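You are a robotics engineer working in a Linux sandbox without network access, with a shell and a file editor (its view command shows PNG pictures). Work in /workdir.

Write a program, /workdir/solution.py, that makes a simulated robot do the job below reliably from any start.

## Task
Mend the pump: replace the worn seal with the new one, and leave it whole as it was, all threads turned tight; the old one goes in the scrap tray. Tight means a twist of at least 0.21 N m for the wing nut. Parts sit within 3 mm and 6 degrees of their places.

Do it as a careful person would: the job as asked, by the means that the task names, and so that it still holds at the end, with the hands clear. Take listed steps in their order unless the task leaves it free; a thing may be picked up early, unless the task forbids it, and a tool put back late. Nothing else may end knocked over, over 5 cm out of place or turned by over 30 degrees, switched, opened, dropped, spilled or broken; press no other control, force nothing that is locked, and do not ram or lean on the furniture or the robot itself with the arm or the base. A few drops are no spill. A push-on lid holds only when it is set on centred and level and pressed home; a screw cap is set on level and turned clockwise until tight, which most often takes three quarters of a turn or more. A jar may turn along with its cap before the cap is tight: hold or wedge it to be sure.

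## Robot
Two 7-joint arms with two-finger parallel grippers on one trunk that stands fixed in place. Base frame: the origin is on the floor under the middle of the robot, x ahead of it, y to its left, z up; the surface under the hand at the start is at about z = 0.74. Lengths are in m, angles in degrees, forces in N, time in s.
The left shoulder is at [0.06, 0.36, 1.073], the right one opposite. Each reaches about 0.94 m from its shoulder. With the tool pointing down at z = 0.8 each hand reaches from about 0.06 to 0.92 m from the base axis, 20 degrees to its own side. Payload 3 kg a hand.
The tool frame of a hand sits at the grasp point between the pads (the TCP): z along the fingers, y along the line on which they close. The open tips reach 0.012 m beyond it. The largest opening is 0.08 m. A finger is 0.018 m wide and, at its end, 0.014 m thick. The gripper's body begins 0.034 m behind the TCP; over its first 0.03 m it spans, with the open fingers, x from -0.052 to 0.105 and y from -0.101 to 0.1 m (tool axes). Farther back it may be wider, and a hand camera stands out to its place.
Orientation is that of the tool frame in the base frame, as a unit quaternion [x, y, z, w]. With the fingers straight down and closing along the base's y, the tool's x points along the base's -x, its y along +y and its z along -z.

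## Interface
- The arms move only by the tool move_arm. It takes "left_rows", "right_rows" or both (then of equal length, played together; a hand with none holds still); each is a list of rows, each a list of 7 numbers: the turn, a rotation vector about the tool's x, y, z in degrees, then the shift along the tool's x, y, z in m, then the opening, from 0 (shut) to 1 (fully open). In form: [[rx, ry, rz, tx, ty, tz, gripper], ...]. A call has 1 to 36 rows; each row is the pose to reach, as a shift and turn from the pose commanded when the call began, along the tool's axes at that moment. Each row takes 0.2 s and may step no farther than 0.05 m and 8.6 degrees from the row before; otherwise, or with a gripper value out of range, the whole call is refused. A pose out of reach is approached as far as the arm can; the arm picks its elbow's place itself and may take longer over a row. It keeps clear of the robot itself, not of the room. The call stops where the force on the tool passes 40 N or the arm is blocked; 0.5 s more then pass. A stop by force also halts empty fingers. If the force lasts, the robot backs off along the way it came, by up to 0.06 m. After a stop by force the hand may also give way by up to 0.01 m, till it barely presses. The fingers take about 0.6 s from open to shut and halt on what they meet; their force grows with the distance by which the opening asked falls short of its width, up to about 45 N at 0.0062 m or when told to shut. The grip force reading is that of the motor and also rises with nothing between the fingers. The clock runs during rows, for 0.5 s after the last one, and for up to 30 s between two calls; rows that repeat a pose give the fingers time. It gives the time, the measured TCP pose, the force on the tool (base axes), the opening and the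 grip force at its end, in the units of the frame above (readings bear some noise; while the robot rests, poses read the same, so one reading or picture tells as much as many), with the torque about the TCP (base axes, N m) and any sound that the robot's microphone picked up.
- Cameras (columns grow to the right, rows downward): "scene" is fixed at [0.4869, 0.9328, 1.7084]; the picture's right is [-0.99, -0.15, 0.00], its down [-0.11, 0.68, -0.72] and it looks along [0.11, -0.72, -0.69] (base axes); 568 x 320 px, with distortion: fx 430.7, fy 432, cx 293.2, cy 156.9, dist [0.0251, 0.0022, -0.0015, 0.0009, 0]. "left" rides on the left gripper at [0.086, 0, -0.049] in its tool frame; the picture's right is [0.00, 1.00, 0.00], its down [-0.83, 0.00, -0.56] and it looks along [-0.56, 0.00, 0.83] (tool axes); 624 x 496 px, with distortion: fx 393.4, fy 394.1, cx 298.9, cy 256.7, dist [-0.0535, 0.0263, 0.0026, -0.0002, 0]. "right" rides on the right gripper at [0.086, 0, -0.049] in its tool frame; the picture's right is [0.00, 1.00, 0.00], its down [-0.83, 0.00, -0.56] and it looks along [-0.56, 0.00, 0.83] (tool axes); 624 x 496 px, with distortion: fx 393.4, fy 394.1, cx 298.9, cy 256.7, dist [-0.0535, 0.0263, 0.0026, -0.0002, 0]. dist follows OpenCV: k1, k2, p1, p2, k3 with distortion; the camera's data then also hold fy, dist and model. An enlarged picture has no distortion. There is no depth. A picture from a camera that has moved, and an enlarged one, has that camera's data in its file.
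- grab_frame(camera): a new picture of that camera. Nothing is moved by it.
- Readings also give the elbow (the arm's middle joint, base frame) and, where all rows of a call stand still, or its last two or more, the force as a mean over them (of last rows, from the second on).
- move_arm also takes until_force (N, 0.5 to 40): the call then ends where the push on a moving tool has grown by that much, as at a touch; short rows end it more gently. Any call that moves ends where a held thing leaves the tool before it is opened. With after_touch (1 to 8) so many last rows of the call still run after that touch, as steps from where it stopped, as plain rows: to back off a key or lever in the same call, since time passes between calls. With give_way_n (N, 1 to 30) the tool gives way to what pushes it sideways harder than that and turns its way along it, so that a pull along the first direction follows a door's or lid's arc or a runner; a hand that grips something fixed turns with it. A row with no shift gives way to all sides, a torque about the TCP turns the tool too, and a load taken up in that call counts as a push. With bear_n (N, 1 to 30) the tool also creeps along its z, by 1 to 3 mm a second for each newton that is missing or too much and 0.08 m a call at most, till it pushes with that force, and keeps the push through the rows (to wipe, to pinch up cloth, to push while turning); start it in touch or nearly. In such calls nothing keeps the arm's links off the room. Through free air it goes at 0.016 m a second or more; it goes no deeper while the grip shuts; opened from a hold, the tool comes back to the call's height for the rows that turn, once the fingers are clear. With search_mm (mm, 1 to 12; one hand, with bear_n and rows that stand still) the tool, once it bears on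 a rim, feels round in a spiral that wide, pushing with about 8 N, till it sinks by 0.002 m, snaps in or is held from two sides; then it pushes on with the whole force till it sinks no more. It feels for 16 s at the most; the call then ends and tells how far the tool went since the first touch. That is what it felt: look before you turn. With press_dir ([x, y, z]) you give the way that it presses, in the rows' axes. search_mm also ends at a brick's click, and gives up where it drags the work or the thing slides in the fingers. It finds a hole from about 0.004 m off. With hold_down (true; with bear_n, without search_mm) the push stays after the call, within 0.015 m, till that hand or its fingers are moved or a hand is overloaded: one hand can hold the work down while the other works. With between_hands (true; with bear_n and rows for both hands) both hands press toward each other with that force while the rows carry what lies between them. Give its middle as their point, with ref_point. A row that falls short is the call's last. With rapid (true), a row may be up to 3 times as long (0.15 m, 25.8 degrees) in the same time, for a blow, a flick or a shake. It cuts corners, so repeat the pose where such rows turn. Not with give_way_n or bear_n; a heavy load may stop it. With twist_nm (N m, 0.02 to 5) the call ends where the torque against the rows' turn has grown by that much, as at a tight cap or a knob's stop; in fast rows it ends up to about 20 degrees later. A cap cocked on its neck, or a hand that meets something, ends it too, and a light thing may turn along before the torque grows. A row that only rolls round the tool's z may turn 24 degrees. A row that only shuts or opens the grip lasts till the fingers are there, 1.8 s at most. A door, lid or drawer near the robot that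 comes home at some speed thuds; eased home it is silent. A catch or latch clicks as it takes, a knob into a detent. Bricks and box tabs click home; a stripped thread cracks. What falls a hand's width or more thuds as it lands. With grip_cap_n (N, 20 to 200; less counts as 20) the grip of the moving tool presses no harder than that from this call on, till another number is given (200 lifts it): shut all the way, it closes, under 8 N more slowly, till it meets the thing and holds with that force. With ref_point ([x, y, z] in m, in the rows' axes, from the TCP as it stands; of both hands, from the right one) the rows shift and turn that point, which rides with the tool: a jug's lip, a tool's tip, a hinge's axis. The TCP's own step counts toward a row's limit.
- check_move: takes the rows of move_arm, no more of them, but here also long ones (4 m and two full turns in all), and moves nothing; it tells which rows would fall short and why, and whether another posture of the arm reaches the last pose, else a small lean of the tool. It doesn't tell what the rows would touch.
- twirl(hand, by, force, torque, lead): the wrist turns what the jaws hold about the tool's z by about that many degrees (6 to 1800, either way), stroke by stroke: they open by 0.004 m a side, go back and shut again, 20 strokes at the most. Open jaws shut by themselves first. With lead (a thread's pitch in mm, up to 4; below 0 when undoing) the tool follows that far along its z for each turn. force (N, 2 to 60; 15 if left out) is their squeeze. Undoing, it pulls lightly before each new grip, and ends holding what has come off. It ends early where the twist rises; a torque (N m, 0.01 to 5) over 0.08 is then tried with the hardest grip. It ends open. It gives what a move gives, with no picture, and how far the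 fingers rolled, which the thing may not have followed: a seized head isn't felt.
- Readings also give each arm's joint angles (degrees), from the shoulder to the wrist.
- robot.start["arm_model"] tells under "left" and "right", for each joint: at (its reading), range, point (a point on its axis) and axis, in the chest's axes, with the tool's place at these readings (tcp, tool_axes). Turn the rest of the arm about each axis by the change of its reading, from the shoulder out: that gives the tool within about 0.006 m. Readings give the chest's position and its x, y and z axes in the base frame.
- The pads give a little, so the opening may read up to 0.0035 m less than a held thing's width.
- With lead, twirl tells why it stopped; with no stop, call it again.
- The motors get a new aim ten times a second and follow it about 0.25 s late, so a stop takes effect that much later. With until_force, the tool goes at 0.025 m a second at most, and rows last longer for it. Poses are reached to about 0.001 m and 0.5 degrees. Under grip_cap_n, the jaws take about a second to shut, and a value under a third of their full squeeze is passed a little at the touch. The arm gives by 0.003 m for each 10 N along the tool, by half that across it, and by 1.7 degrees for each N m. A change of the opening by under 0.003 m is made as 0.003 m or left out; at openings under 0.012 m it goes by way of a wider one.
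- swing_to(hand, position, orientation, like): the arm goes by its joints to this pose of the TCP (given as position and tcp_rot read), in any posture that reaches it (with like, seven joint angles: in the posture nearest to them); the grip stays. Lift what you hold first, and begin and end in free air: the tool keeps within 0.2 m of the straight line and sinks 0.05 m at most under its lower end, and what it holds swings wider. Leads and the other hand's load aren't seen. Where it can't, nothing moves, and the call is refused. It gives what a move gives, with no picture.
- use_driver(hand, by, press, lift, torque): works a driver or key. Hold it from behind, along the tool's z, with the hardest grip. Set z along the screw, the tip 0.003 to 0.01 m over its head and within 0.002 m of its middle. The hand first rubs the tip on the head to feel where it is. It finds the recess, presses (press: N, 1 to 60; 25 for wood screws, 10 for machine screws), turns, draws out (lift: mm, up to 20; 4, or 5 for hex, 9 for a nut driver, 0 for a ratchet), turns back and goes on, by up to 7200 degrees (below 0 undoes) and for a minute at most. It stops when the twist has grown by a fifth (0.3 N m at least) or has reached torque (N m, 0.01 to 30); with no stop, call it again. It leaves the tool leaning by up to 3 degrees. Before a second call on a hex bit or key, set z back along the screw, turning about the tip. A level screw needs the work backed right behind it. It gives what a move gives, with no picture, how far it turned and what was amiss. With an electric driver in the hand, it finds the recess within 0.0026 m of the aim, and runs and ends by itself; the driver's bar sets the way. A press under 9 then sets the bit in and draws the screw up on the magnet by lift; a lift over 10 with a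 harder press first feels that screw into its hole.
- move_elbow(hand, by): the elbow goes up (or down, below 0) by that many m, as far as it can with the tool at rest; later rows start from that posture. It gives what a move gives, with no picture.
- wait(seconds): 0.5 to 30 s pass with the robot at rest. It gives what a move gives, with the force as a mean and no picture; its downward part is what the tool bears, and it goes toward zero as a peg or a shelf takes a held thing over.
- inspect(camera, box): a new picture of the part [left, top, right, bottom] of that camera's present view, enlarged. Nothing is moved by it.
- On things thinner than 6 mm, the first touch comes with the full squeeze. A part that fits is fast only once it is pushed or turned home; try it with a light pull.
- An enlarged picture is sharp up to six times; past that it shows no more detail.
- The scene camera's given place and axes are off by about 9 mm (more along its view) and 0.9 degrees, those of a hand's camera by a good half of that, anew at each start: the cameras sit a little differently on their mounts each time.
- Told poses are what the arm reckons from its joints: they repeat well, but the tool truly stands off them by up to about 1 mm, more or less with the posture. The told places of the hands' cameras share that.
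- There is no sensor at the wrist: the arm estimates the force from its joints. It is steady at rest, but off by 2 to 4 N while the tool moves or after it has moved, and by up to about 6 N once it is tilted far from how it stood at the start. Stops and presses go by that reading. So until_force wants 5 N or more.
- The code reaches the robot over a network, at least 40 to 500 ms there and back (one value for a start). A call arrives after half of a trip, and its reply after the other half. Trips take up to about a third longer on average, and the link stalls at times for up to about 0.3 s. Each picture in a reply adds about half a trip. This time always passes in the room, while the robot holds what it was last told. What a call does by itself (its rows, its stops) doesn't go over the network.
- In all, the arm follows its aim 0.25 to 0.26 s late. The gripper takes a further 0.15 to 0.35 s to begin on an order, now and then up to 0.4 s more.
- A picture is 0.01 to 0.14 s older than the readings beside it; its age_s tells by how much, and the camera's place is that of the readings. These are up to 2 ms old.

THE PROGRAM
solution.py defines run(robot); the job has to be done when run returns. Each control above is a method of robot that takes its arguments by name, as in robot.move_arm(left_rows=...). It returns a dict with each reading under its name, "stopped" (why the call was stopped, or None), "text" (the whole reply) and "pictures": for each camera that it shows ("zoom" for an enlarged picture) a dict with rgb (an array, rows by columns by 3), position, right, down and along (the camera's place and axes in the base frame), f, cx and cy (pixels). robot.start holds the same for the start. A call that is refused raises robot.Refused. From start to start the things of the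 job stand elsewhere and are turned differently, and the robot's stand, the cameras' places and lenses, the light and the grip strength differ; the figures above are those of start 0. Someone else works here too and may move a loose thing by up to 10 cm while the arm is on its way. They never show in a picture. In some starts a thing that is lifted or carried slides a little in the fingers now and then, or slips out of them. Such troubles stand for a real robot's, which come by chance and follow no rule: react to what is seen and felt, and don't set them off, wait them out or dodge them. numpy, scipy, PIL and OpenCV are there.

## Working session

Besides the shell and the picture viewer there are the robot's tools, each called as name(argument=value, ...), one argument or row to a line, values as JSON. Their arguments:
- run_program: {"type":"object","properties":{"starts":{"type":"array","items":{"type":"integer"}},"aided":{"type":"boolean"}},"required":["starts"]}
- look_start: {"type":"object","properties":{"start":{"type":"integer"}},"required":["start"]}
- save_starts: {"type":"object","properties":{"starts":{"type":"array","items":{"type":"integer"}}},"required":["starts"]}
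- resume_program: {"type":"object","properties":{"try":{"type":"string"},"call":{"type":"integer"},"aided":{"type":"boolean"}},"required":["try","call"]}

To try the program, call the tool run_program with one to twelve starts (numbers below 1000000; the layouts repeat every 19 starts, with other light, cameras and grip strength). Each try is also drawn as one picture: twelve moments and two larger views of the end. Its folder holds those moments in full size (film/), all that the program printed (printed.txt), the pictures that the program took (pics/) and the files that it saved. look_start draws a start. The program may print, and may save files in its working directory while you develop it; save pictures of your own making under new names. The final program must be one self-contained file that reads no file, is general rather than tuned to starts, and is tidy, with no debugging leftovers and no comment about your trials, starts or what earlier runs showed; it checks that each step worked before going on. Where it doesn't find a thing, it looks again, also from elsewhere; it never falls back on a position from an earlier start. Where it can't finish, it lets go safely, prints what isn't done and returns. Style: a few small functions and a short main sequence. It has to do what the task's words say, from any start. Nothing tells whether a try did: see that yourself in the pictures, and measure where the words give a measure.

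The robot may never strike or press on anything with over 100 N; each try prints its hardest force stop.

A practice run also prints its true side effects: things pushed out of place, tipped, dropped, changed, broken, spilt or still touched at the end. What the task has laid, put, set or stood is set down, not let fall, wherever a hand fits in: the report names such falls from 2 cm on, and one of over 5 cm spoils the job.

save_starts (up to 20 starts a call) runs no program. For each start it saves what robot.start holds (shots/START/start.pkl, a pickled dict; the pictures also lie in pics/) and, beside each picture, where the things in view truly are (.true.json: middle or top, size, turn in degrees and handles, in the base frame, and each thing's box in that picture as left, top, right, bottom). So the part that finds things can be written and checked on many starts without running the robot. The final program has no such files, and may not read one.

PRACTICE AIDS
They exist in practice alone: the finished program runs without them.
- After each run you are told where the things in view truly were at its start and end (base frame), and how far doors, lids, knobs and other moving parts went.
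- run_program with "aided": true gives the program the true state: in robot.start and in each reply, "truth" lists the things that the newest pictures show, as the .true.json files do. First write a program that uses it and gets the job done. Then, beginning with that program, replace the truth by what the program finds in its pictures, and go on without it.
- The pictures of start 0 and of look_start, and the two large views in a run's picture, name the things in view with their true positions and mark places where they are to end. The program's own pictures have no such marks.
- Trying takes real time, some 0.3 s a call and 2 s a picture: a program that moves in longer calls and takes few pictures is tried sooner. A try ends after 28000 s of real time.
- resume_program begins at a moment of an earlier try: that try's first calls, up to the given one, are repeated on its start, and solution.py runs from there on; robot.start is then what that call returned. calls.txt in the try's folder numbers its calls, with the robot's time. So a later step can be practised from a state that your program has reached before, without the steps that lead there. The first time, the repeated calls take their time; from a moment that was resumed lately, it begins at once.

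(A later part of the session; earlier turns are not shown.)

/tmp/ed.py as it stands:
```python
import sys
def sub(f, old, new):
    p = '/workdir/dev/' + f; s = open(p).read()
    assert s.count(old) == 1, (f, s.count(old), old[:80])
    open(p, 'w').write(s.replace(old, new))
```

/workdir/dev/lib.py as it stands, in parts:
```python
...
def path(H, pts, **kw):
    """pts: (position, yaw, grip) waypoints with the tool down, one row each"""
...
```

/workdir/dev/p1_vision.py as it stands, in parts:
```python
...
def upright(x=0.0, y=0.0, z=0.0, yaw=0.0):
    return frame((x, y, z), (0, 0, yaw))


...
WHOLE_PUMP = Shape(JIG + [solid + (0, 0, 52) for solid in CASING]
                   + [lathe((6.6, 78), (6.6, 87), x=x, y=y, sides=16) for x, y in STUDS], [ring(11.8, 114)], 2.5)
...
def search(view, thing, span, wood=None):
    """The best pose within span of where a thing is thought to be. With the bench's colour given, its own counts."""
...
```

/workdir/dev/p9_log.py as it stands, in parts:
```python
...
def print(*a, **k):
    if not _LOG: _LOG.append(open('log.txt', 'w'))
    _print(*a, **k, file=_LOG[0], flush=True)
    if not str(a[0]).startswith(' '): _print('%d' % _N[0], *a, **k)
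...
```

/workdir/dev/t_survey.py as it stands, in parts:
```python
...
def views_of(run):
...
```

```bash
cd /workdir/dev; cat p4_job.py
```

```text
# Getting to know the bench

def find_pump(bench):
    left, pump = bench.left, replace(bench.pump, shape=WHOLE_PUMP, symmetry=90, pose=upright(0.65, 0.1, bench.height))
    for x, y in ((0.38, 0.3), (0.38, 0.0), (0.54, 0.1)):
        bench.travel(left, np.array([x, y, 1.1, 0, 0, 0]))
        bench.views.insert(0, left.look())
    bench.wood = np.median(bench.views[0].log, axis=(0, 1))
    for view in bench.views:
        score, pose = search(view, pump, 0.35, bench.wood)
        if score > 0.33:
            return replace(pump, pose=pose)
    raise Lost('the pump is nowhere to be seen')


def feel_height(left, pump):
    """The height of the bench, from a touch on the top of the pump."""
    top = np.array([*carry(pump.pose, (0, 0, max(pump.shape.tops) + TIP)), 0, 0, 20])
    left.go(shifted(top, z=0.012), opening=0.022)
    if left.lower(shifted(top, z=-0.015), 5):
        raise Trouble('the top of the pump cannot be felt')
    height = left.read('position')[2] - TIP - max(pump.shape.tops)
    left.go(shifted(top, z=0.05))
    return height


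def calibrate_left(bench, pump):
    """Fit the pump's pose and the left camera's mount to pictures of the pump from all round."""
    left, views = bench.left, []
    for x, y, z, yaw in ((-0.06, -0.13, 0.32, 0), (-0.06, 0.13, 0.32, 0), (-0.03, 0.03, 0.2, 70), (-0.04, 0, 0.2, 0),
                         (0, -0.03, 0.2, -80), (0, 0, 0.21, -170), (0, 0, 0.16, -110), (0, 0, 0.16, 20)):
        left.move([*(pump.pose[:3, 3] + (x, y, z)), 0, 0, yaw])
        views.append(left.look(pump.middle, 0.2 if z > 0.3 else 0.09))
    pump.pose = triangulate(views, pump, 0.025, 0.004, (0, 1, 5), calibrate=True)
    pump.pose = max((pump.pose @ upright(yaw=turn) for turn in range(0, 360, 90)),
                    key=lambda pose: agreement(views, replace(pump, pose=pose)))
    pump.pose[2, 3] = bench.height = feel_height(left, pump)
    pump.pose = triangulate(views, pump, 0.025, 0.004, (0, 1, 5), calibrate=True)
    if agreement(views, pump) < 0.45:
        raise Trouble('the pictures do not show the pump clearly')
    bench.views += views[:2]
    for each in (left, *bench.views):
        each.mount = views[0].mount


def calibrate_right(bench, pump):
    views = []
    for x, y, yaw in ((-0.05, -0.17, 80), (-0.14, -0.1, 50), (-0.14, -0.1, 15)):
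        bench.travel(bench.right, np.array([*(pump.pose[:3, 3] + (x, y, 0.22)), 0, 0, yaw]))
        views.append(bench.right.look(pump.middle, 0.11))
    triangulate(views, pump, 0.025, 0.004, (), calibrate=True)
    bench.right.mount = views[0].mount


def survey(bench):
    pump = find_pump(bench)
    calibrate_left(bench, pump)
    bench.pump.pose = pump.pose
    for part in bench.things.values():
        if part.seat is not None and part.name != 'new seal':
            part.pose = bench.seat(part)
    for name, ahead in (('leaflet', 0.15), ('tray', 0), ('new seal', 0)):
        thing = bench.things[name]
        thing.pose = upright(*pump.pose[:3, 3] + (ahead, 0, 0))
        for view in bench.views:
            view.blockers = [*map(replace, bench.others(thing)), *view.blockers[-2:]]
        seen, pose = max((spot(view, thing, 0.33, bench.wood) for view in bench.views[:1] + bench.views[3:]),
                         key=lambda find: find[0])
        if seen > SEEN:
            thing.pose = pose
        else:
            hunt(bench, thing)
    calibrate_right(bench, pump)


# Taking the pump apart

def over(part, yaw, height=0.0):
    """The aim at which a part is gripped from straight above, or one that much higher."""
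    return np.array([*carry(part.pose, (0, 0, part.grip + height)), 0, 0, yaw])


def wing_yaw(nut, least):
    """The yaw, from the least one on, at which the fingers lie along a nut's wings."""
    return least + (yaw_of(nut.pose) - least) % 180


def seated(bench, part):
    """Whether the left camera shows a part at its place in the pump."""
    seat = bench.seat(part)
    part.pose = seat @ upright(yaw=yaw_of(between(seat, part.pose)))
    return bench.sight(bench.left, part, 0.004) and np.linalg.norm(part.pose[:3, 3] - seat[:3, 3]) < 0.002


def stroke_end(nut):
    """The higher yaw of a nut's strokes: there the fingers open past the casing's neck, not against it."""
    outward = np.degrees(np.arctan2(nut.seat[1, 3], nut.seat[0, 3]))
    return np.clip((outward + 60) % 180 - 60, -20, 80)


def stroke(start, yaw):
    """Steps that turn a nut to a yaw and follow its thread."""
    end = shifted(start, z=PITCH * (yaw - start[5]) / 360, yaw=yaw - start[5])
    return [(aim, 0) for aim in line(start, end, turn=22.5)]


def regrip(start, yaw, gap):
    """Steps that let go of a nut, swing back over its wings and shut on it again at another yaw."""
    end = shifted(start, yaw=yaw - start[5])
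    swing = [shifted(start, z=0.018), *line(shifted(start, z=0.018), shifted(end, z=0.018), turn=22.5)]
    return [(start, 0)] + [(aim, gap) for aim in (start, *swing, swing[-1], end, end)] + [(end, 0)]


def comes_along(arm, steps):
    """Run steps and then pull a little. Tells whether the hand rose, or what it holds is fast."""
    pulled = shifted(steps[-1][0], z=0.0045)
    if not arm.play(steps + [(pulled, 0)]):
        raise Trouble(f'the {arm.load.name} jams: {arm.reply["stopped"]}')
    return arm.read('position')[2] > pulled[2] - 0.0015


def unscrew(bench, nut):
    left, end, seat = bench.left, stroke_end(nut), bench.seat(nut)
    bench.travel(left, over(nut, wing_yaw(nut, end - 200), HOVER), nut.opening)
    bench.sight(left, nut)
    take(bench, nut, left, over(nut, wing_yaw(nut, end - 200)), nut.opening)
    steps = [(shifted(left.aim, *(seat[:2, 3] - left.aim[:2])), 0)]
    for _ in range(20):
        steps += stroke(steps[-1][0], end)
        if steps[-1][0][2] < seat[2, 3] + nut.grip + THREAD - 0.0005:
            left.play(steps)
        elif comes_along(left, steps):
            return
        steps = regrip(steps[-1][0], end - 180, nut.opening)
    left.let_go(nut)
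    raise Trouble(f'the {nut.name} does not come off')


def lift(bench, height):
    """Draw the left hand's load up its shaft or studs, till its foot is at a height over the bench."""
    left, part = bench.left, bench.left.load
    if not left.move(shifted(left.aim, z=bench.height + height + part.grip - left.aim[2]), step=0.004):
        left.let_go(part)
        raise Trouble(f'the {part.name} is stuck')


def pull_off(bench, part):
    take(bench, part, bench.left, over(part, -20), part.opening)
    lift(bench, 0.1)


def prise_off(bench, impeller):
    """Lift the impeller off the shaft's hexagon, and rock it till the seal that clings under it lets go."""
    left = bench.left
    seals = [seal for seal in bench.others() if seal.shape is SEAL and bench.on_pump(seal)]
    take(bench, impeller, left, over(impeller, -20), impeller.opening)
    for angle in (12, 14, 16):
        lift(bench, 0.084)
        pivot = upright(z=impeller.grip - 0.003)
        rocks = [pivot @ frame(turn=(turn, 0, 0)) @ np.linalg.inv(pivot) for turn in (angle, -angle)]
        left.move(*(left.aim_for(tool_pose(left.aim) @ rock) for rock in rocks), left.aim, turn=4)
        lift(bench, 0.103)
        if all(seated(bench, seal) for seal in seals):
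            return
    lift(bench, 0.064)
    left.let_go(impeller)
    raise Trouble('the seal does not let go of the impeller')


def remove(bench, part):
    """Get a part off the pump and onto the bench."""
    if bench.on_pump(part):
        {NUT: unscrew, IMPELLER: prise_off}.get(part.shape, pull_off)(bench, part)
        park(bench, bench.left, bench.left)
    elif not bench.stands(part) or bench.pump.distance(part.middle) < 0.03 + part.shape.radius:
        park(bench, pick(bench, part, bench.left)[0], bench.left)


def in_tray(tray, thing):
    return np.all(np.abs(carry(np.linalg.inv(tray.pose), thing.middle)) < (0.044, 0.033, 0.02))


def scrap(bench, seal):
    tray = bench.things['tray']
    if in_tray(tray, seal):
        return
    arm = bench.left if bench.left.reaches(np.array([*tray.middle + (0.02, 0, 0), 0, 0, 0])) else bench.right
    if bench.on_pump(seal):
        pull_off(bench, seal)
        if arm is bench.right:
            park(bench, bench.left, arm)
    if not arm.load:
        fetch(bench, arm, seal, squarely=False)
    set_down(bench, arm, carry(tray.pose, sorted(grid(0.015, 0.015) + (0, 0, 0.004), key=np.linalg.norm)), tray)
    if not bench.sight(arm, tray, 0.015):
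        hunt(bench, tray)
    if not in_tray(tray, seal):
        raise Trouble(f'the {seal.name} is not in the tray')


# Putting it together

def seating(bench, part, yaw):
    """The aim, as near to a yaw as the part allows, at which the left hand holds it on its seat."""
    aims = [bench.left.aim_for(bench.seat(part) @ upright(yaw=turn) @ np.linalg.inv(bench.left.hold))
            for turn in range(0, 360, {IMPELLER: 60, COVER: 360}.get(part.shape, 1))]
    return min(aims, key=lambda aim: abs(aim[5] - yaw))


def bring(bench, part, height, yaw=-20):
    """Fetch a part and hold it over its seat, its foot at a height over the bench. Gives the aim that seats it."""
    left = bench.left
    if bench.on_pump(part):
        remove(bench, part)
    fetch(bench, left, part)
    bench.travel(left, shifted(seating(bench, part, yaw), z=height - part.seat[2, 3]))
    left.check_hold()
    aim = seating(bench, part, yaw)
    left.settle(shifted(aim, z=height - part.seat[2, 3]))
    return aim


def leave(bench, part):
    """Let go of a part in the pump, and see that it sits at its place."""
    part.pose = bench.left.pose() @ bench.left.hold
    bench.left.let_go(part)
    if not seated(bench, part):
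        raise Trouble(f'the {part.name} is not in its place')


def ease_on(bench, part):
    """Lower a part onto its seat. Where it catches on an edge, try a little to each side, the near one first."""
    left = bench.left
    aim = bring(bench, part, 0.101)
    for x, y, _ in ((0, 0, 0), *-ring(0.0008, 0, sides=5)):
        left.move(shifted(aim, x, y, left.read('position')[2] - aim[2] + 0.001))
        left.lower(shifted(aim, x, y), 14)
        if left.read('position')[2] < aim[2] + 0.004:
            return
    raise Trouble(f'the {part.name} does not go down to its seat')


def slide_on(bench, part):
    ease_on(bench, part)
    leave(bench, part)


def press_on(bench, part):
    """Push a part onto its seat, harder and harder, till it is heard to snap home."""
    left = bench.left
    left.sounds = ''
    ease_on(bench, part)
    aim = left.aim
    for depth in np.arange(0.004, 0.026, 0.0015):
        if 'snap' in left.sounds or not left.move(shifted(aim, z=-depth), step=0.002):
            break
    left.move(aim)
    if 'snap' not in left.sounds:
        raise Trouble(f'the {part.name} does not snap home')
    leave(bench, part)


def run_down(left, nut, steps, bottom):
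    """Turn a nut stroke by stroke till the twist rises near the bottom of its thread, or twice in one stroke."""
    for _ in range(16):
        start, end = steps[-1][0], steps[-1][0][5]
        left.play(regrip(start, end + 180, nut.opening))
        steps = stroke(left.aim, end)
        if not left.play(steps, twist_nm=0.35):
            if steps[-1][0][2] < bottom or not left.play(stroke(left.aim, end), twist_nm=0.35):
                return


def tighten(bench, nut):
    """Take a nut by its wings and turn it till the twist is well over what is asked, or prises the fingers apart."""
    left = bench.left
    for _ in range(3):
        aim = over(nut, wing_yaw(nut, -100), 0.009)
        left.settle(backed(aim, 0.02))
        left.lower(aim)
        prised, tight = left.grip(0) + 0.0012, False
        enough = max(0, left.read('wrist_torque')[2]) + TIGHT
        while left.aim[5] > -195 and not tight:
            left.move(shifted(left.aim, yaw=-5))
            tight = left.read('wrist_torque')[2] > enough or left.read('finger_gap') > prised
        nut.pose = bench.seat(nut) @ upright(yaw=left.aim[5])
        left.let_go(nut)
        if tight and seated(bench, nut):
            return
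    raise Trouble(f'the {nut.name} does not get tight')


def screw_on(bench, nut):
    left = bench.left
    home = bring(bench, nut, 0.098, stroke_end(nut))
    start = shifted(home, z=THREAD - 0.0002)
    left.lower(start, 10)
    steps = stroke(start, start[5] - 180)
    if comes_along(left, steps):
        raise Trouble(f'the {nut.name} does not take the thread')
    run_down(left, nut, steps, home[2] + 0.0005)
    leave(bench, nut)
    tighten(bench, nut)


# The job

def persist(step, bench, part):
    """Do a step. After a trouble put down what is held, look for the part and begin the step again."""
    for attempt in range(10):
        try:
            for arm in (bench.left, bench.right):
                if arm.load:
                    park(bench, arm, bench.left)
            if attempt:
                hunt(bench, part)
            return step(bench, part)
        except Lost:
            raise
        except Trouble as trouble:
            print('Trying again:', trouble)
    raise Trouble(f'too many troubles with the {part.name}')


def withdraw(bench):
    """Put down whatever is still held, and take both hands away."""
    for arm in (bench.left, bench.right):
        with suppress(Trouble):
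            if arm.load:
                park(bench, arm, arm)
        with suppress(Trouble):
            if arm.load:
                arm.lower(shifted(arm.aim, z=bench.height - arm.aim[2]))
                arm.let_go(arm.load)
        with suppress(Trouble):
            bench.travel(arm, arm.home)


NUTS = ['wing nut 1', 'wing nut 2', 'wing nut 3']
STEPS = [*((remove, name) for name in (*NUTS, 'casing', 'retainer', 'impeller')), (scrap, 'worn seal'),
         (slide_on, 'new seal'), (slide_on, 'impeller'), (press_on, 'retainer'), (slide_on, 'casing'),
         *((screw_on, name) for name in reversed(NUTS))]


def run(robot):
    bench, steps = Bench(robot), list(STEPS)
    try:
        survey(bench)
        while steps:
            step, name = steps[0]
            persist(step, bench, bench.things[name])
            steps.pop(0)
        print('The pump is mended and the worn seal is in the tray.')
    except Trouble as trouble:
        print(f'Stopped because {trouble}. Not done:', '; '.join(f'{step.__name__} {name}' for step, name in steps))
    withdraw(bench)
```

```bash
cd /workdir/dev; cat t_survey.py; echo ------; cat tape.py; echo -----; cat v_tmp.py; echo ------; cat t_cache.py; echo -----; cat build.sh; ls /workdir/runs | tail -30; ls /tmp/*.pkl /tmp/ed.py
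```

```text
from tape import *; globals().update(load())
import sys
def views_of(run):
    t = read(run); st = dict(t[0][2]); st['pictures'] = {c: pic(p) for c, p in st['pictures'].items()}
    class R: start = st
    bench = Bench(R); out = []
    for n, (name, k, r) in enumerate(t[:40]):
        if name == 'inspect' and k['camera'] == 'left':
            arm = bench.left; arm.reply = next(r for name, k, r in t[n::-1] if 'left_position' in r)
            _, *own = arm.pieces(arm.aim_for(arm.pose()), arm.read('finger_gap'))
            v = View(pic(r['pictures']['zoom']), np.eye(4), own); v.told[:3, 3] = (arm.pose() @ arm.lens.told)[:3, 3]; v.truth = r.get('truth'); out.append(v)
    return bench, out[:11]
if __name__ == '__main__':
    bench, V = views_of(sys.argv[1])
    pump = replace(bench.pump, shape=WHOLE_PUMP, symmetry=90, pose=upright(0.65, 0.1, 0.74))
    wood = np.median(V[2].log, axis=(0, 1))
    for v in V[2::-1]:
        s, p = search(v, pump, 0.35, wood); print(s, p[:3, 3], yaw_of(p))
        v.found = p
    p = V[2].found
    mont([overlay(v, WHOLE_PUMP, getattr(v, 'found', p)) for v in V[:9]])
    print([t for t in V[2].truth if 'casing' in t['name']])
------
import pickle, numpy as np, cv2
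from scipy.spatial.transform import Rotation
def read(run):
    out = []
    with open(f'/workdir/runs/{run}/log.pkl', 'rb') as f:
        try:
            while True: out.append(pickle.load(f))
        except EOFError: return out
def yaw(r, s='left'):
    R = Rotation.from_quat(r[s + '_tcp_rot']).as_matrix()
    return np.degrees(np.arctan2(-R[1, 0], -R[0, 0]))

import re
G = {}
def load(extra=''):
    src = ''.join(open('/workdir/dev/' + f).read() for f in ('p1_vision.py', 'p2_arm.py', 'p3_bench.py', 'p4_job.py')) + extra
    exec(src, G); return G
def pic(p): return {**p, 'rgb': cv2.imdecode(p['rgb'], 1)}
class Run:
    """Views of a run, made as the program makes them."""
    def __init__(self, run):
        self.t = read(run); self.log = open(f'/workdir/runs/{run}/log.txt').read()
        st = dict(self.t[0][2]); st['pictures'] = {c: pic(p) for c, p in st['pictures'].items()}
        self.start = st
        class R: start = st
        self.bench = G['Bench'](R)
        m = re.findall(r'calib \[(.*?)\] yaw (\S+) tilt \S+ mount \[(.*?)\] \[(.*?)\]', self.log)
        f = lambda s: np.array(s.split(), float)
        self.bench.left.mount = G['frame'](f(m[1][2]) / 1000, f(m[1][3])); self.bench.right.mount = G['frame'](f(m[-1][2]) / 1000, f(m[-1][3]))
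        self.bench.pump.pose = G['upright'](*f(m[1][0]), float(m[1][1])); self.bench.height = f(m[1][0])[2]
    def view(self, n, blockers=()):
        side = self.t[n][1]['camera']; arm = getattr(self.bench, side)
        arm.reply = next(r for name, k, r in self.t[n::-1] if side + '_position' in r)
        _, *own = arm.pieces(arm.aim_for(arm.pose()), arm.read('finger_gap'))
        v = G['View'](pic(self.t[n][2]['pictures']['zoom']), arm.mount, [*blockers, *own])
        v.told[:3, 3] = (arm.pose() @ arm.lens.told)[:3, 3]
        v.truth = self.t[n][2].get('truth') or []; v.tool = arm.pose()
        return v
    def spots(self, pat):
        for m in re.finditer(r'(\d+) spot (%s) span (\S+) agree (\S+) \[(.*?)\] yaw (\S+) tilt (\S+).*?(?:TRUE (\[.*?\]) yaw (\S+) .*)?$' % pat, self.log, re.M):
            yield int(m[1]), m[2], G['upright'](*np.array(m[5].split(), float), float(m[6])), float(m[4]), m[9] and float(m[9])
def overlay(v, shape, pose, k=2):
    im = np.clip(np.exp(v.log) - 12, 0, 255).astype(np.uint8)[..., ::-1]
    im = cv2.resize(im, None, fx=k, fy=k, interpolation=cv2.INTER_CUBIC)
    pts, px, _ = v.outline(shape, pose)
    for p, s in zip(px, v.shows(pts, pose)): cv2.circle(im, tuple(np.round((p + .5) * k - .5).astype(int).tolist()), 1, (0, 255, 0) if s else (0, 0, 255), -1)
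    return im
def mont(ims, cols=3, w=620):
    ims = [cv2.resize(i, (w, int(w * .795)), interpolation=cv2.INTER_AREA) for i in ims]
    while len(ims) % cols: ims.append(ims[0] * 0)
    cv2.imwrite('/tmp/m.png', np.vstack([np.hstack(ims[k:k + cols]) for k in range(0, len(ims), cols)]))
-----
from tape import *; globals().update(load())
import pickle
D=pickle.load(open('/tmp/imp.pkl','rb'))
def mk(d):
    v=View(pic(d['rgb']),d['mount'],[Thing('finger',FINGER,pose=p) for p in d['fingers']]); v.told=d['told']; return v
S=[(mk(o[6]),upright(*o[3][:3,3],o[5]+90)) for o in D if o[0]=='spot' and o[3][2,3]>.8][:14]
def vanes(phase,t,top,r0=23,r1=29,bot=0):
    return Shape([],[carry(upright(yaw=a+phase),[(r0,y,top),(r1,y,top),(r1,y,bot),(r0,y,bot)]) for a in range(0,360,10) for y in ((-t,t) if t else (0,))],1.5,[lathe((r1,bot),(r1,top)),lathe((9.5,0),(9.5,17.5))])
def score(*a,**k):
    sh=vanes(*a,**k); return np.mean([v.agreement(sh,p) for v,p in S])
print([(ph,round(score(ph,.45,5.3),2)) for ph in (-4,-2,-1,-.5,0,.5,1,2,4)])
print([(t,round(score(0,t,5.3),2)) for t in (0,.2,.3,.4,.5,.6,.7)])
print([(z,round(score(0,.45,z),2)) for z in (4.5,5,5.3,5.6,6,6.3)])
print([(r,round(score(0,.45,5.6,r1=r),2)) for r in (28,28.5,29,29.5)])
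print([(r,round(score(0,.45,5.6,r0=r),2)) for r in (22,23,24)])
------
# cache impeller views (spots and holds) with truth
from tape import *; globals().update(load())
import glob, pickle
out=[]
for d in sorted(glob.glob('/workdir/runs/0[45][0-9]_start*')):
    run=d.split('/')[-1]
    if run[:3] not in ('042','047','055'): continue
    try: R=Run(run)
    except Exception as e: continue
    for n,name,pose,agree,ty in R.spots('impeller'):
        if agree<.42 or ty is None: continue
        out.append(('spot',run,n,pose,agree,ty))
    for m in re.finditer(r'(\d+) held impeller agree (\S+) \[(.*?)\] yaw (\S+) tilt (\S+) TRUE \[.*?\] yaw (\S+)',R.log):
        out.append(('held',run,int(m[1]),(np.array(m[3].split(),float),float(m[4]),float(m[5])),float(m[2]),float(m[6])))
    for k,o in enumerate(out):
        if o[1]==run:
            v=R.view(o[2]); out[k]=(*o,dict(rgb=R.t[o[2]][2]['pictures']['zoom'],mount=v.mount,told=v.told,tool=v.tool,fingers=[b.pose for b in v.blockers[-2:]]))
pickle.dump(out,open('/tmp/imp.pkl','wb')); print(len(out))
-----
#!/bin/bash
cd /workdir/dev; cat p1_vision.py p2_arm.py p3_bench.py p4_job.py "$@" > ../solution.py; python3 -m pyflakes ../solution.py 2>/dev/null; python3 -c "exec(open('/workdir/solution.py').read()); make_things()"; wc -l ../solution.py
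049_start439
049_start441
049_start442
049_start443
049_start444
050_start436
050_start437
050_start441
050_start445
050_start446
050_start447
050_start448
050_start449
051_start391
051_start441
052_start391
053_start391
054_start391
055_start450
055_start451
055_start452
055_start453
055_start454
055_start455
055_start456
055_start457
055_start458
055_start459
055_start460
055_start461
/tmp/cal0.pkl
/tmp/cal101.pkl
/tmp/cal106.pkl
/tmp/cal17.pkl
/tmp/cal208.pkl
/tmp/cal3.pkl
/tmp/d1.pkl
/tmp/ed.py
/tmp/ends.pkl
/tmp/ends3.pkl
/tmp/imp.pkl
/tmp/true456.pkl
```

```bash
cd /workdir/dev; cat p9_log.py; echo ------; cat inj.py; echo; cat resume.sh; df -h /workdir | tail -1
```

```text
# ---- development log, not part of the final program
np.set_printoptions(precision=4, suppress=True, linewidth=200)
import sys as _sys
_N = [0]
_print = print
_LOG = []
def print(*a, **k):
    if not _LOG: _LOG.append(open('log.txt', 'w'))
    _print(*a, **k, file=_LOG[0], flush=True)
    if not str(a[0]).startswith(' '): _print('%d' % _N[0], *a, **k)
import pickle as _pk
REPLAY = None
def _read(path):
    out = []
    with open(path + '/log.pkl', 'rb') as f:
        try:
            while True: out.append(_pk.load(f))
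        except EOFError: return out
class _Tape:
    def __init__(self, robot):
        self.robot, self.Refused, self.out = robot, robot.Refused, open('log.pkl', 'wb')
        self.old = _read('/workdir/runs/' + REPLAY[0])[:REPLAY[1] + 1] if REPLAY else []
        self.start = self.call('start', {})
    def call(self, name, k):
        if self.old:
            n0, k0, r = self.old.pop(0)
            if n0 != name: raise SystemExit('replay diverges at %d: %s vs %s' % (_N[0] + 1, n0, name))
            for key in k:
                if key.endswith('rows') and (np.shape(k[key]) != np.shape(k0.get(key)) or np.abs((np.array(k[key]) - k0[key]) * [1, 1, 1, 1000, 1000, 1000, 10]).max() > 0.3): print('  !! replay differs at', _N[0] + 1)
            r = {**r, 'pictures': {c: {**p, 'rgb': cv2.imdecode(p['rgb'], 1)} for c, p in r.get('pictures', {}).items()}}
        else:
            r = self.robot.start if name == 'start' else getattr(self.robot, name)(**k)
        _pk.dump((name, k, {**r, 'pictures': {c: {**p, 'rgb': cv2.imencode('.png', np.asarray(p['rgb']))[1]} for c, p in (r.get('pictures') or {}).items()}}), self.out); self.out.flush()
        return r
    def __getattr__(self, name): return lambda **k: self.call(name, k)
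INJECT = {}
_RNG = []
def _inject(robot, k):
    """Open the fingers in the middle of a carry, as a stand-in for a slip."""
    f = _sys._getframe(2)
    while f and f.f_code.co_name != 'travel': f = f.f_back
    if not f or not f.f_locals['arm'].load: return None
    arm = f.f_locals['arm']; name = arm.load.name.rstrip(' 123')
    if not _RNG: _RNG.append(np.random.default_rng(int(np.asarray(robot.start['pictures']['left']['rgb'])[::7, ::7].sum())))
    rng = _RNG[0]; key = arm.side + '_rows'; rows = [list(r) for r in k[key]]
    p, left = INJECT.get(name, (0, 0))
    if rng.random() >= p or left == 0 or len(rows) < 7: return None
    INJECT[name] = (p, left - 1)
    at = int(rng.integers(0, len(rows) - 4)); rows = rows[:at + 5]
    for row in rows[at:]: row[6] = (arm.load.width + 0.007) / 0.08
    r = robot.move_arm(**{key: rows}); _N[0] += 1
    print('inject %s at row %d of %d' % (arm.load.name, at, len(k[key])), np.round(r[arm.side + '_position'], 3), r.get('heard') or '')
    r = robot.move_arm(**{key: [[0, 0, 0, 0, 0, 0, 0]] * 2})
    return {**r, 'stopped': 'injected'}
class _Proxy:
    def __init__(self, robot): self.robot = _Tape(robot); self.start, self.Refused = self.robot.start, robot.Refused
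    def move_arm(self, **k):
        r = _inject(self.robot, k) or self.robot.move_arm(**k); _N[0] += 1
        s = 'left' if 'left_rows' in k else 'right'; f = _sys._getframe(2); names = []
        while f and len(names) < 2:
            if f.f_code.co_name not in ('play', 'move', 'go', 'call', '<genexpr>'): names.append(f.f_code.co_name)
            f = f.f_back
        q = Rotation.from_quat(r[s + '_tcp_rot']).as_matrix(); P = np.eye(4); P[:3, :3] = q
        print('  %d %.0fs %s %s n%d' % (_N[0], r['clock'], s[0], '<'.join(names), len(k[s + '_rows'])), np.array(r[s + '_position']), aim_of(P, -60 if s == 'left' else 60)[3:].round(1), 'F', r[s + '_wrist_force'], 'Tz', r[s + '_wrist_torque'][2], 'gap', r[s + '_finger_gap'], r.get('heard') or '', (r['stopped'] or '')[:110])
        return r
    def swing_to(self, **k):
        r = self.robot.swing_to(**k); _N[0] += 1
        print('  %d swing err' % _N[0], ((np.array(r[k['hand'] + '_position']) - k['position']) * 1000).round(1), r['stopped'] or '')
        return r
    def check_move(self, **k):
        r = self.robot.check_move(**k); _N[0] += 1
        bad = [r[key] for key in r if key.endswith('would fall short') and r[key]]
        if bad: print('  %d check_move' % _N[0], str(bad)[:150])
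        return r
    def inspect(self, **k):
        r = self.robot.inspect(**k); _N[0] += 1
        _TRUTH['t'] = r.get('truth') or []
        return r
def _p(pose): return '%s yaw %.1f tilt %.0f' % (pose[:3, 3], yaw_of(pose), tilt_of(pose))
_spot = spot
def spot(view, thing, span, *a):
    r = _spot(view, thing, span, *a)
    print('    %d spot %s span %.3f agree %.2f' % (_N[0], thing.name, span, r[0]), _p(r[1]), 'moved', ((r[1][:3, 3] - thing.pose[:3, 3]) * 1000).round(1), _T(thing.name, r[1]))
    return r
_tri = triangulate
def triangulate(views, thing, span, reach, free, calibrate=False):
    p = _tri(views, thing, span, reach, free, calibrate)
    print('    %d' % _N[0], 'calib' if calibrate else 'confirm ' + thing.name, _p(p), *(('mount', views[0].mount[:3, 3] * 1000, turn_of(views[0].mount)) if calibrate else ()), np.round([v.agreement(thing.shape, p) for v in views], 2), '' if calibrate else _T(thing.name, p))
    return p
_scan = scan
def scan(bench, arm, thing, span, askew):
    n = _N[0]; r = _scan(bench, arm, thing, span, askew)
    print('    %d scan %s span %.2f %s tiles %d:' % (_N[0], thing.name, span, 'askew' * askew, _N[0] - n - 1), *('%.2f %s;' % (v.agreement(f.shape, f.pose), _p(f.pose)) for f, v in r))
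    return r
_hunt = hunt
def hunt(bench, thing):
    n = _N[0]; print('  %d hunt %s from' % (n, thing.name), _p(thing.pose)); _hunt(bench, thing)
    print('found %s' % thing.name, (thing.middle * 1000).round(), 'tilt %.0f' % tilt_of(thing.pose), 'in %d calls' % (_N[0] - n), _T(thing.name, thing.pose))
_TRUTH = {}
_refine = refine
def refine(view, thing, pose, free):
    r = _refine(view, thing, pose, free)
    if free == (1, 2): print('    %d held %s agree %.2f' % (_N[0], thing.name, r[0]), _p(r[1]), _T(thing.name, _TRUTH['tool']))
    return r
_ch = Arm.check_hold
def _check_hold(self):
    _TRUTH['tool'] = self.pose(); h = self.hold; _ch(self); d = between(h, self.hold)
    print('    %d hold changed' % _N[0], (d[:3, 3] * 1000).round(2), 'yaw %.1f' % yaw_of(d))
Arm.check_hold = _check_hold
def _T(name, pose):
    c = [t for t in _TRUTH.get('t', []) if 'centre' in t and name.rstrip(' 123') in t['name'] and not (name == 'impeller' and 'retainer' in t['name'])]
    if not c: return ''
    t = min(c, key=lambda t: np.linalg.norm(t['centre'] - pose[:3, 3]))
    return 'TRUE %s yaw %s tilt %s' % (t['centre'], t.get('yaw'), t.get('tilt'))
_cg = choose_grasp
def choose_grasp(bench, thing, first):
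    r = _cg(bench, thing, first)
    print('    %d grasp %s' % (_N[0], thing.name), _p(thing.pose), r[0].side, r[1], 'opening %.4f' % r[2])
    return r
_run = run
def run(robot):
    _run(_Proxy(robot))
------
INJECT = {'wing nut': (.25, 2), 'casing': (.3, 1), 'retainer': (.5, 2), 'impeller': (.4, 1), 'worn seal': (.6, 2), 'new seal': (.6, 2)}

#!/bin/bash
# resume.sh RUN CALL: build a solution that replays the tape up to CALL and then goes on live
cd /workdir/dev; echo "REPLAY = ('$1', $2)" > /tmp/rep.py; ./build.sh p9_log.py /tmp/rep.py
/dev/vda        252G   26G   56G  33% /
```

```bash
cd /workdir/dev; cat > t_find.py <<'EOF'
from t_survey import *
import glob, time, pickle, os
seen = {}
for d in sorted(glob.glob('/workdir/runs/0[4-5][0-9]_start*')):
    run = d.split('/')[-1]
    if os.path.exists(d + '/log.pkl') and run[:3] not in ('052','053','054'): seen[run.split('start')[1]] = run
runs = list(seen.values())[int(sys.argv[1])::2]
for run in runs:
    try: bench, V = views_of(run)
    except Exception as e: print(run, 'ERR', e); continue
    if len(V) < 3: continue
    V = V[2::-1]
    t0 = time.time()
    pump = replace(bench.pump, shape=WHOLE_PUMP, symmetry=90, pose=upright(0.65, 0.1, 0.74))
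    wood = np.median(V[0].log, axis=(0, 1))
    first = [search(v, pump, 0.35, wood) for v in V]
    t1 = time.time()
    M = [[search(v, replace(pump, pose=p), 0.035) for v in V] for s, p in first]
    tr = [t['centre'] for v in V for t in (v.truth or []) if 'casing' in t['name']]
    tr = np.array(tr[0][:2]) if tr else np.array([np.nan] * 2)
    print(run, ' | '.join('%.2f d%.0f: %s' % (s, 1000 * np.linalg.norm(p[:2, 3] - tr), ' '.join('%.2f' % m[0] for m in row)) for (s, p), row in zip(first, M)), 't %.1f %.1f' % (t1 - t0, time.time() - t1), flush=True)
EOF
(OMP_NUM_THREADS=1 timeout 560 python3 t_find.py 0 > /tmp/f0.txt 2>&1 &) ; OMP_NUM_THREADS=1 timeout 560 python3 t_find.py 1 > /tmp/f1.txt 2>&1; sleep 5; cat /tmp/f0.txt /tmp/f1.txt | sort
```

```text
040_start380 0.45 d6: 0.50 0.53 0.56 | 0.45 d6: 0.50 0.53 0.56 | 0.47 d6: 0.50 0.53 0.56 t 8.6 5.6
040_start385 0.44 d2: 0.58 0.60 0.54 | 0.49 d2: 0.58 0.60 0.54 | 0.44 d6: 0.58 0.58 0.52 t 16.2 5.4
040_start387 0.45 d10: 0.48 0.52 0.41 | 0.45 d14: 0.47 0.56 0.45 | 0.39 d10: 0.48 0.52 0.41 t 12.9 3.9
040_start388 0.44 d2: 0.51 0.46 0.37 | 0.41 d14: 0.49 0.45 0.38 | 0.34 d12: 0.51 0.46 0.37 t 12.5 3.8
040_start389 0.40 d7: 0.47 0.48 0.47 | 0.45 d9: 0.46 0.49 0.47 | 0.43 d17: 0.49 0.50 0.48 t 9.5 4.2
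040_start390 0.41 d2: 0.46 0.51 0.44 | 0.41 d10: 0.49 0.53 0.46 | 0.39 d2: 0.46 0.51 0.44 t 17.0 5.2
040_start392 0.48 d2: 0.52 0.49 0.57 | 0.51 d7: 0.54 0.50 0.57 | 0.50 d12: 0.54 0.49 0.56 t 14.9 5.3
040_start393 0.42 d2: 0.52 0.50 0.56 | 0.46 d13: 0.55 0.52 0.56 | 0.54 d9: 0.54 0.50 0.55 t 15.5 4.9
040_start394 0.48 d6: 0.49 0.49 0.52 | 0.42 d2: 0.48 0.49 0.50 | 0.46 d6: 0.49 0.49 0.52 t 9.7 4.2
040_start396 0.47 d2: 0.51 0.53 0.51 | 0.50 d2: 0.51 0.53 0.51 | 0.47 d2: 0.51 0.53 0.51 t 10.7 4.2
040_start398 0.43 d8: 0.53 0.55 0.58 | 0.49 d8: 0.53 0.55 0.58 | 0.49 d8: 0.53 0.55 0.58 t 11.4 4.0
041_start18 0.41 d2: 0.47 0.50 0.55 | 0.45 d2: 0.47 0.50 0.55 | 0.51 d2: 0.47 0.50 0.55 t 10.4 4.0
041_start5 0.47 d2: 0.56 0.55 0.49 | 0.47 d8: 0.57 0.54 0.47 | 0.46 d2: 0.56 0.55 0.49 t 9.8 3.9
042_start400 0.42 d15: 0.48 0.51 0.44 | 0.43 d23: 0.49 0.51 0.43 | 0.39 d25: 0.49 0.50 0.45 t 8.1 5.0
042_start401 0.49 d14: 0.53 0.52 0.54 | 0.47 d20: 0.53 0.50 0.51 | 0.47 d9: 0.55 0.51 0.52 t 14.5 4.0
042_start402 0.43 d10: 0.49 0.53 0.47 | 0.49 d10: 0.49 0.53 0.47 | 0.44 d2: 0.46 0.53 0.47 t 20.4 5.9
042_start403 0.48 d2: 0.52 0.51 0.53 | 0.48 d2: 0.52 0.51 0.53 | 0.47 d6: 0.50 0.51 0.52 t 14.0 4.0
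042_start404 0.43 d2: 0.48 0.51 0.49 | 0.47 d14: 0.49 0.51 0.50 | 0.43 d11: 0.50 0.51 0.49 t 11.2 5.3
042_start405 0.45 d9: 0.44 0.52 0.50 | 0.45 d9: 0.44 0.52 0.50 | 0.43 d9: 0.44 0.52 0.50 t 10.3 4.0
042_start406 0.48 d10: 0.50 0.52 0.45 | 0.51 d10: 0.50 0.52 0.45 | 0.43 d19: 0.50 0.50 0.47 t 16.9 4.0
042_start407 0.49 d7: 0.57 0.51 0.48 | 0.47 d12: 0.53 0.50 0.49 | 0.32 d2: 0.53 0.51 0.50 t 9.4 4.1
042_start408 0.48 d2: 0.50 0.47 0.43 | 0.42 d9: 0.50 0.48 0.45 | 0.40 d17: 0.43 0.47 0.45 t 10.6 4.0
042_start409 0.46 d2: 0.45 0.46 0.47 | 0.46 d10: 0.46 0.45 0.46 | 0.44 d7: 0.45 0.46 0.47 t 10.9 4.2
042_start410 0.44 d10: 0.54 0.47 0.46 | 0.42 d18: 0.53 0.49 0.44 | 0.40 d10: 0.54 0.47 0.46 t 10.7 4.1
042_start411 0.45 d2: 0.55 0.48 0.57 | 0.46 d10: 0.55 0.50 0.58 | 0.48 d10: 0.55 0.50 0.58 t 11.5 4.1
043_start11 0.48 d10: 0.54 0.52 0.56 | 0.45 d2: 0.50 0.50 0.53 | 0.51 d10: 0.54 0.52 0.56 t 9.3 3.9
043_start414 0.42 d10: 0.47 0.53 0.55 | 0.43 d14: 0.47 0.56 0.57 | 0.48 d10: 0.47 0.53 0.55 t 10.4 4.0
043_start7 0.42 d2: 0.51 0.49 0.50 | 0.42 d10: 0.47 0.50 0.48 | 0.43 d2: 0.51 0.49 0.50 t 9.4 3.9
043_start8 0.45 d7: 0.47 0.47 0.52 | 0.43 d17: 0.48 0.47 0.51 | 0.42 d7: 0.47 0.47 0.52 t 10.8 6.2
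045_start12 0.48 d2: 0.49 0.53 0.52 | 0.46 d9: 0.48 0.48 0.52 | 0.49 d12: 0.51 0.51 0.52 t 13.5 4.0
047_start420 0.45 d14: 0.49 0.44 0.44 | 0.47 d26: 0.47 0.46 0.45 | 0.45 d18: 0.46 0.45 0.45 t 10.7 4.0
047_start421 0.40 d11: 0.54 0.48 0.46 | 0.45 d354: 0.21 0.29 0.18 | 0.41 d11: 0.54 0.48 0.46 t 14.7 4.0
047_start422 0.55 d2: 0.52 0.48 0.53 | 0.45 d14: 0.54 0.47 0.50 | 0.41 d6: 0.52 0.49 0.53 t 13.5 5.8
047_start423 0.46 d6: 0.57 0.56 0.48 | 0.50 d9: 0.59 0.54 0.48 | 0.45 d11: 0.59 0.55 0.49 t 12.5 4.2
047_start424 0.48 d8: 0.51 0.53 0.55 | 0.42 d8: 0.51 0.53 0.55 | 0.44 d2: 0.53 0.51 0.55 t 10.8 5.0
047_start425 0.45 d10: 0.49 0.52 0.51 | 0.40 d10: 0.49 0.52 0.51 | 0.44 d2: 0.47 0.51 0.51 t 10.8 5.5
047_start426 0.47 d2: 0.51 0.48 0.45 | 0.46 d2: 0.51 0.48 0.45 | 0.39 d10: 0.53 0.47 0.47 t 12.9 4.2
047_start427 0.45 d9: 0.52 0.55 0.51 | 0.44 d9: 0.52 0.55 0.51 | 0.44 d11: 0.51 0.52 0.50 t 12.9 4.4
047_start428 0.44 d2: 0.47 0.50 0.49 | 0.46 d10: 0.49 0.53 0.46 | 0.45 d15: 0.51 0.55 0.49 t 10.3 4.1
047_start429 0.48 d2: 0.54 0.51 0.45 | 0.43 d10: 0.52 0.50 0.45 | 0.40 d10: 0.52 0.50 0.45 t 14.4 4.2
047_start430 0.42 d10: 0.48 0.49 0.51 | 0.46 d10: 0.48 0.49 0.51 | 0.52 d10: 0.48 0.49 0.51 t 9.2 4.2
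047_start431 0.52 d2: 0.55 0.53 0.54 | 0.47 d2: 0.55 0.53 0.54 | 0.50 d11: 0.55 0.52 0.56 t 13.1 4.6
048_start432 0.47 d2: 0.54 0.52 0.53 | 0.47 d6: 0.53 0.54 0.55 | 0.49 d6: 0.53 0.54 0.55 t 11.2 5.6
048_start433 0.44 d10: 0.54 0.52 0.48 | 0.46 d10: 0.54 0.52 0.48 | 0.43 d7: 0.54 0.51 0.50 t 11.1 4.3
048_start434 0.47 d2: 0.49 0.51 0.43 | 0.49 d2: 0.49 0.51 0.43 | 0.44 d11: 0.49 0.51 0.44 t 14.4 5.0
048_start435 0.44 d2: 0.47 0.53 0.47 | 0.43 d2: 0.47 0.53 0.47 | 0.44 d7: 0.50 0.54 0.49 t 12.3 4.4
048_start438 0.45 d10: 0.51 0.51 0.47 | 0.39 d18: 0.52 0.53 0.49 | 0.41 d19: 0.50 0.53 0.45 t 12.5 4.3
048_start440 0.46 d2: 0.50 0.52 0.46 | 0.44 d10: 0.48 0.53 0.49 | 0.45 d2: 0.50 0.52 0.46 t 13.9 4.3
049_start412 0.46 d7: 0.49 0.48 0.55 | 0.49 d7: 0.49 0.48 0.55 | 0.51 d7: 0.49 0.48 0.55 t 12.8 4.0
049_start439 0.47 d2: 0.50 0.50 0.47 | 0.44 d2: 0.50 0.50 0.47 | 0.46 d11: 0.51 0.48 0.51 t 22.7 6.5
049_start442 0.51 d2: 0.53 0.52 0.55 | 0.48 d11: 0.50 0.55 0.56 | 0.46 d9: 0.49 0.53 0.54 t 13.6 5.0
049_start443 0.44 d2: 0.48 0.52 0.48 | 0.44 d9: 0.49 0.48 0.49 | 0.50 d7: 0.47 0.49 0.49 t 13.4 4.2
049_start444 0.43 d2: 0.48 0.53 0.49 | 0.46 d2: 0.48 0.53 0.49 | 0.49 d7: 0.49 0.55 0.49 t 15.1 5.7
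050_start436 0.41 d2: 0.52 0.56 0.56 | 0.49 d2: 0.52 0.56 0.56 | 0.51 d7: 0.52 0.57 0.52 t 13.3 4.4
050_start437 0.45 d10: 0.49 0.51 0.51 | 0.45 d10: 0.49 0.51 0.51 | 0.53 d11: 0.49 0.51 0.51 t 17.9 6.5
050_start445 0.46 d7: 0.47 0.45 0.51 | 0.43 d15: 0.47 0.46 0.52 | 0.46 d7: 0.47 0.45 0.51 t 10.5 4.7
050_start446 0.47 d7: 0.48 0.52 0.53 | 0.44 d7: 0.48 0.52 0.53 | 0.47 d7: 0.48 0.52 0.53 t 16.6 4.3
050_start447 0.43 d10: 0.45 0.45 0.36 | 0.43 d287: 0.23 0.27 0.16 | 0.44 d23: 0.47 0.43 0.39 t 18.8 4.5
050_start448 0.47 d7: 0.53 0.49 0.43 | 0.45 d10: 0.53 0.48 0.43 | 0.39 d12: 0.50 0.49 0.43 t 13.2 4.3
051_start391 0.47 d2: 0.53 0.47 0.42 | 0.39 d2: 0.53 0.47 0.42 | 0.36 d2: 0.53 0.47 0.42 t 9.9 3.9
051_start441 0.46 d10: 0.51 0.52 0.52 | 0.44 d10: 0.51 0.52 0.52 | 0.50 d11: 0.50 0.51 0.50 t 20.8 4.8
055_start450 0.48 d7: 0.53 0.51 0.56 | 0.46 d2: 0.51 0.52 0.55 | 0.55 d11: 0.54 0.49 0.56 t 21.2 4.3
```

```bash
cd /workdir/runs; for d in 055_* 047_* 042_*; do echo -n "$d "; grep -m2 ' calib ' $d/log.txt | sed 's/.*\] \[\(0\.[0-9 .]*\)\] *$/\1/' | python3 -c "
import sys, numpy as np
print([ (round(np.mean(np.array(l.split(),float)),2)) if '[' not in l else l for l in sys.stdin])"; done 2>&1 | head -40; grep -h -m2 ' calib ' 055_start454/log.txt
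```

```text
055_start450 [np.float64(0.59), np.float64(0.59)]
055_start451 [np.float64(0.6), np.float64(0.6)]
055_start452 [np.float64(0.64), np.float64(0.64)]
055_start453 [np.float64(0.62), np.float64(0.62)]
055_start454 [np.float64(0.04)]
055_start455 [np.float64(0.59), np.float64(0.59)]
055_start456 [np.float64(0.58), np.float64(0.58)]
055_start457 [np.float64(0.6), np.float64(0.6)]
055_start458 [np.float64(0.62), np.float64(0.62)]
055_start459 [np.float64(0.61), np.float64(0.61)]
055_start460 [np.float64(0.6), np.float64(0.6)]
055_start461 [np.float64(0.6), np.float64(0.6)]
047_start420 [np.float64(0.62), np.float64(0.62)]
047_start421 [np.float64(0.6), np.float64(0.6)]
047_start422 [np.float64(0.6), np.float64(0.6)]
047_start423 [np.float64(0.59), np.float64(0.59)]
047_start424 [np.float64(0.6), np.float64(0.6)]
047_start425 [np.float64(0.6), np.float64(0.6)]
047_start426 [np.float64(0.6), np.float64(0.6)]
047_start427 [np.float64(0.56), np.float64(0.56)]
047_start428 [np.float64(0.6), np.float64(0.6)]
047_start429 [np.float64(0.59), np.float64(0.59)]
047_start430 [np.float64(0.6), np.float64(0.6)]
047_start431 [np.float64(0.62), np.float64(0.62)]
042_start400 [np.float64(0.58), np.float64(0.58)]
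042_start401 [np.float64(0.61), np.float64(0.61)]
042_start402 [np.float64(0.62), np.float64(0.62)]
042_start403 [np.float64(0.63), np.float64(0.63)]
042_start404 [np.float64(0.62), np.float64(0.62)]
042_start405 [np.float64(0.61), np.float64(0.61)]
042_start406 [np.float64(0.58), np.float64(0.58)]
042_start407 [np.float64(0.63), np.float64(0.63)]
042_start408 [np.float64(0.58), np.float64(0.58)]
042_start409 [np.float64(0.58), np.float64(0.58)]
042_start410 [np.float64(0.61), np.float64(0.61)]
042_start411 [np.float64(0.6), np.float64(0.6)]
    23 calib [ 0.9821 -0.0388  0.74  ] yaw -12.4 tilt 0 mount [-19.9459 -13.3463   6.8712] [-0.2716  0.5354 -0.5053] [0.08 0.04 0.   0.05 0.05 0.   0.04 0.07] 
```

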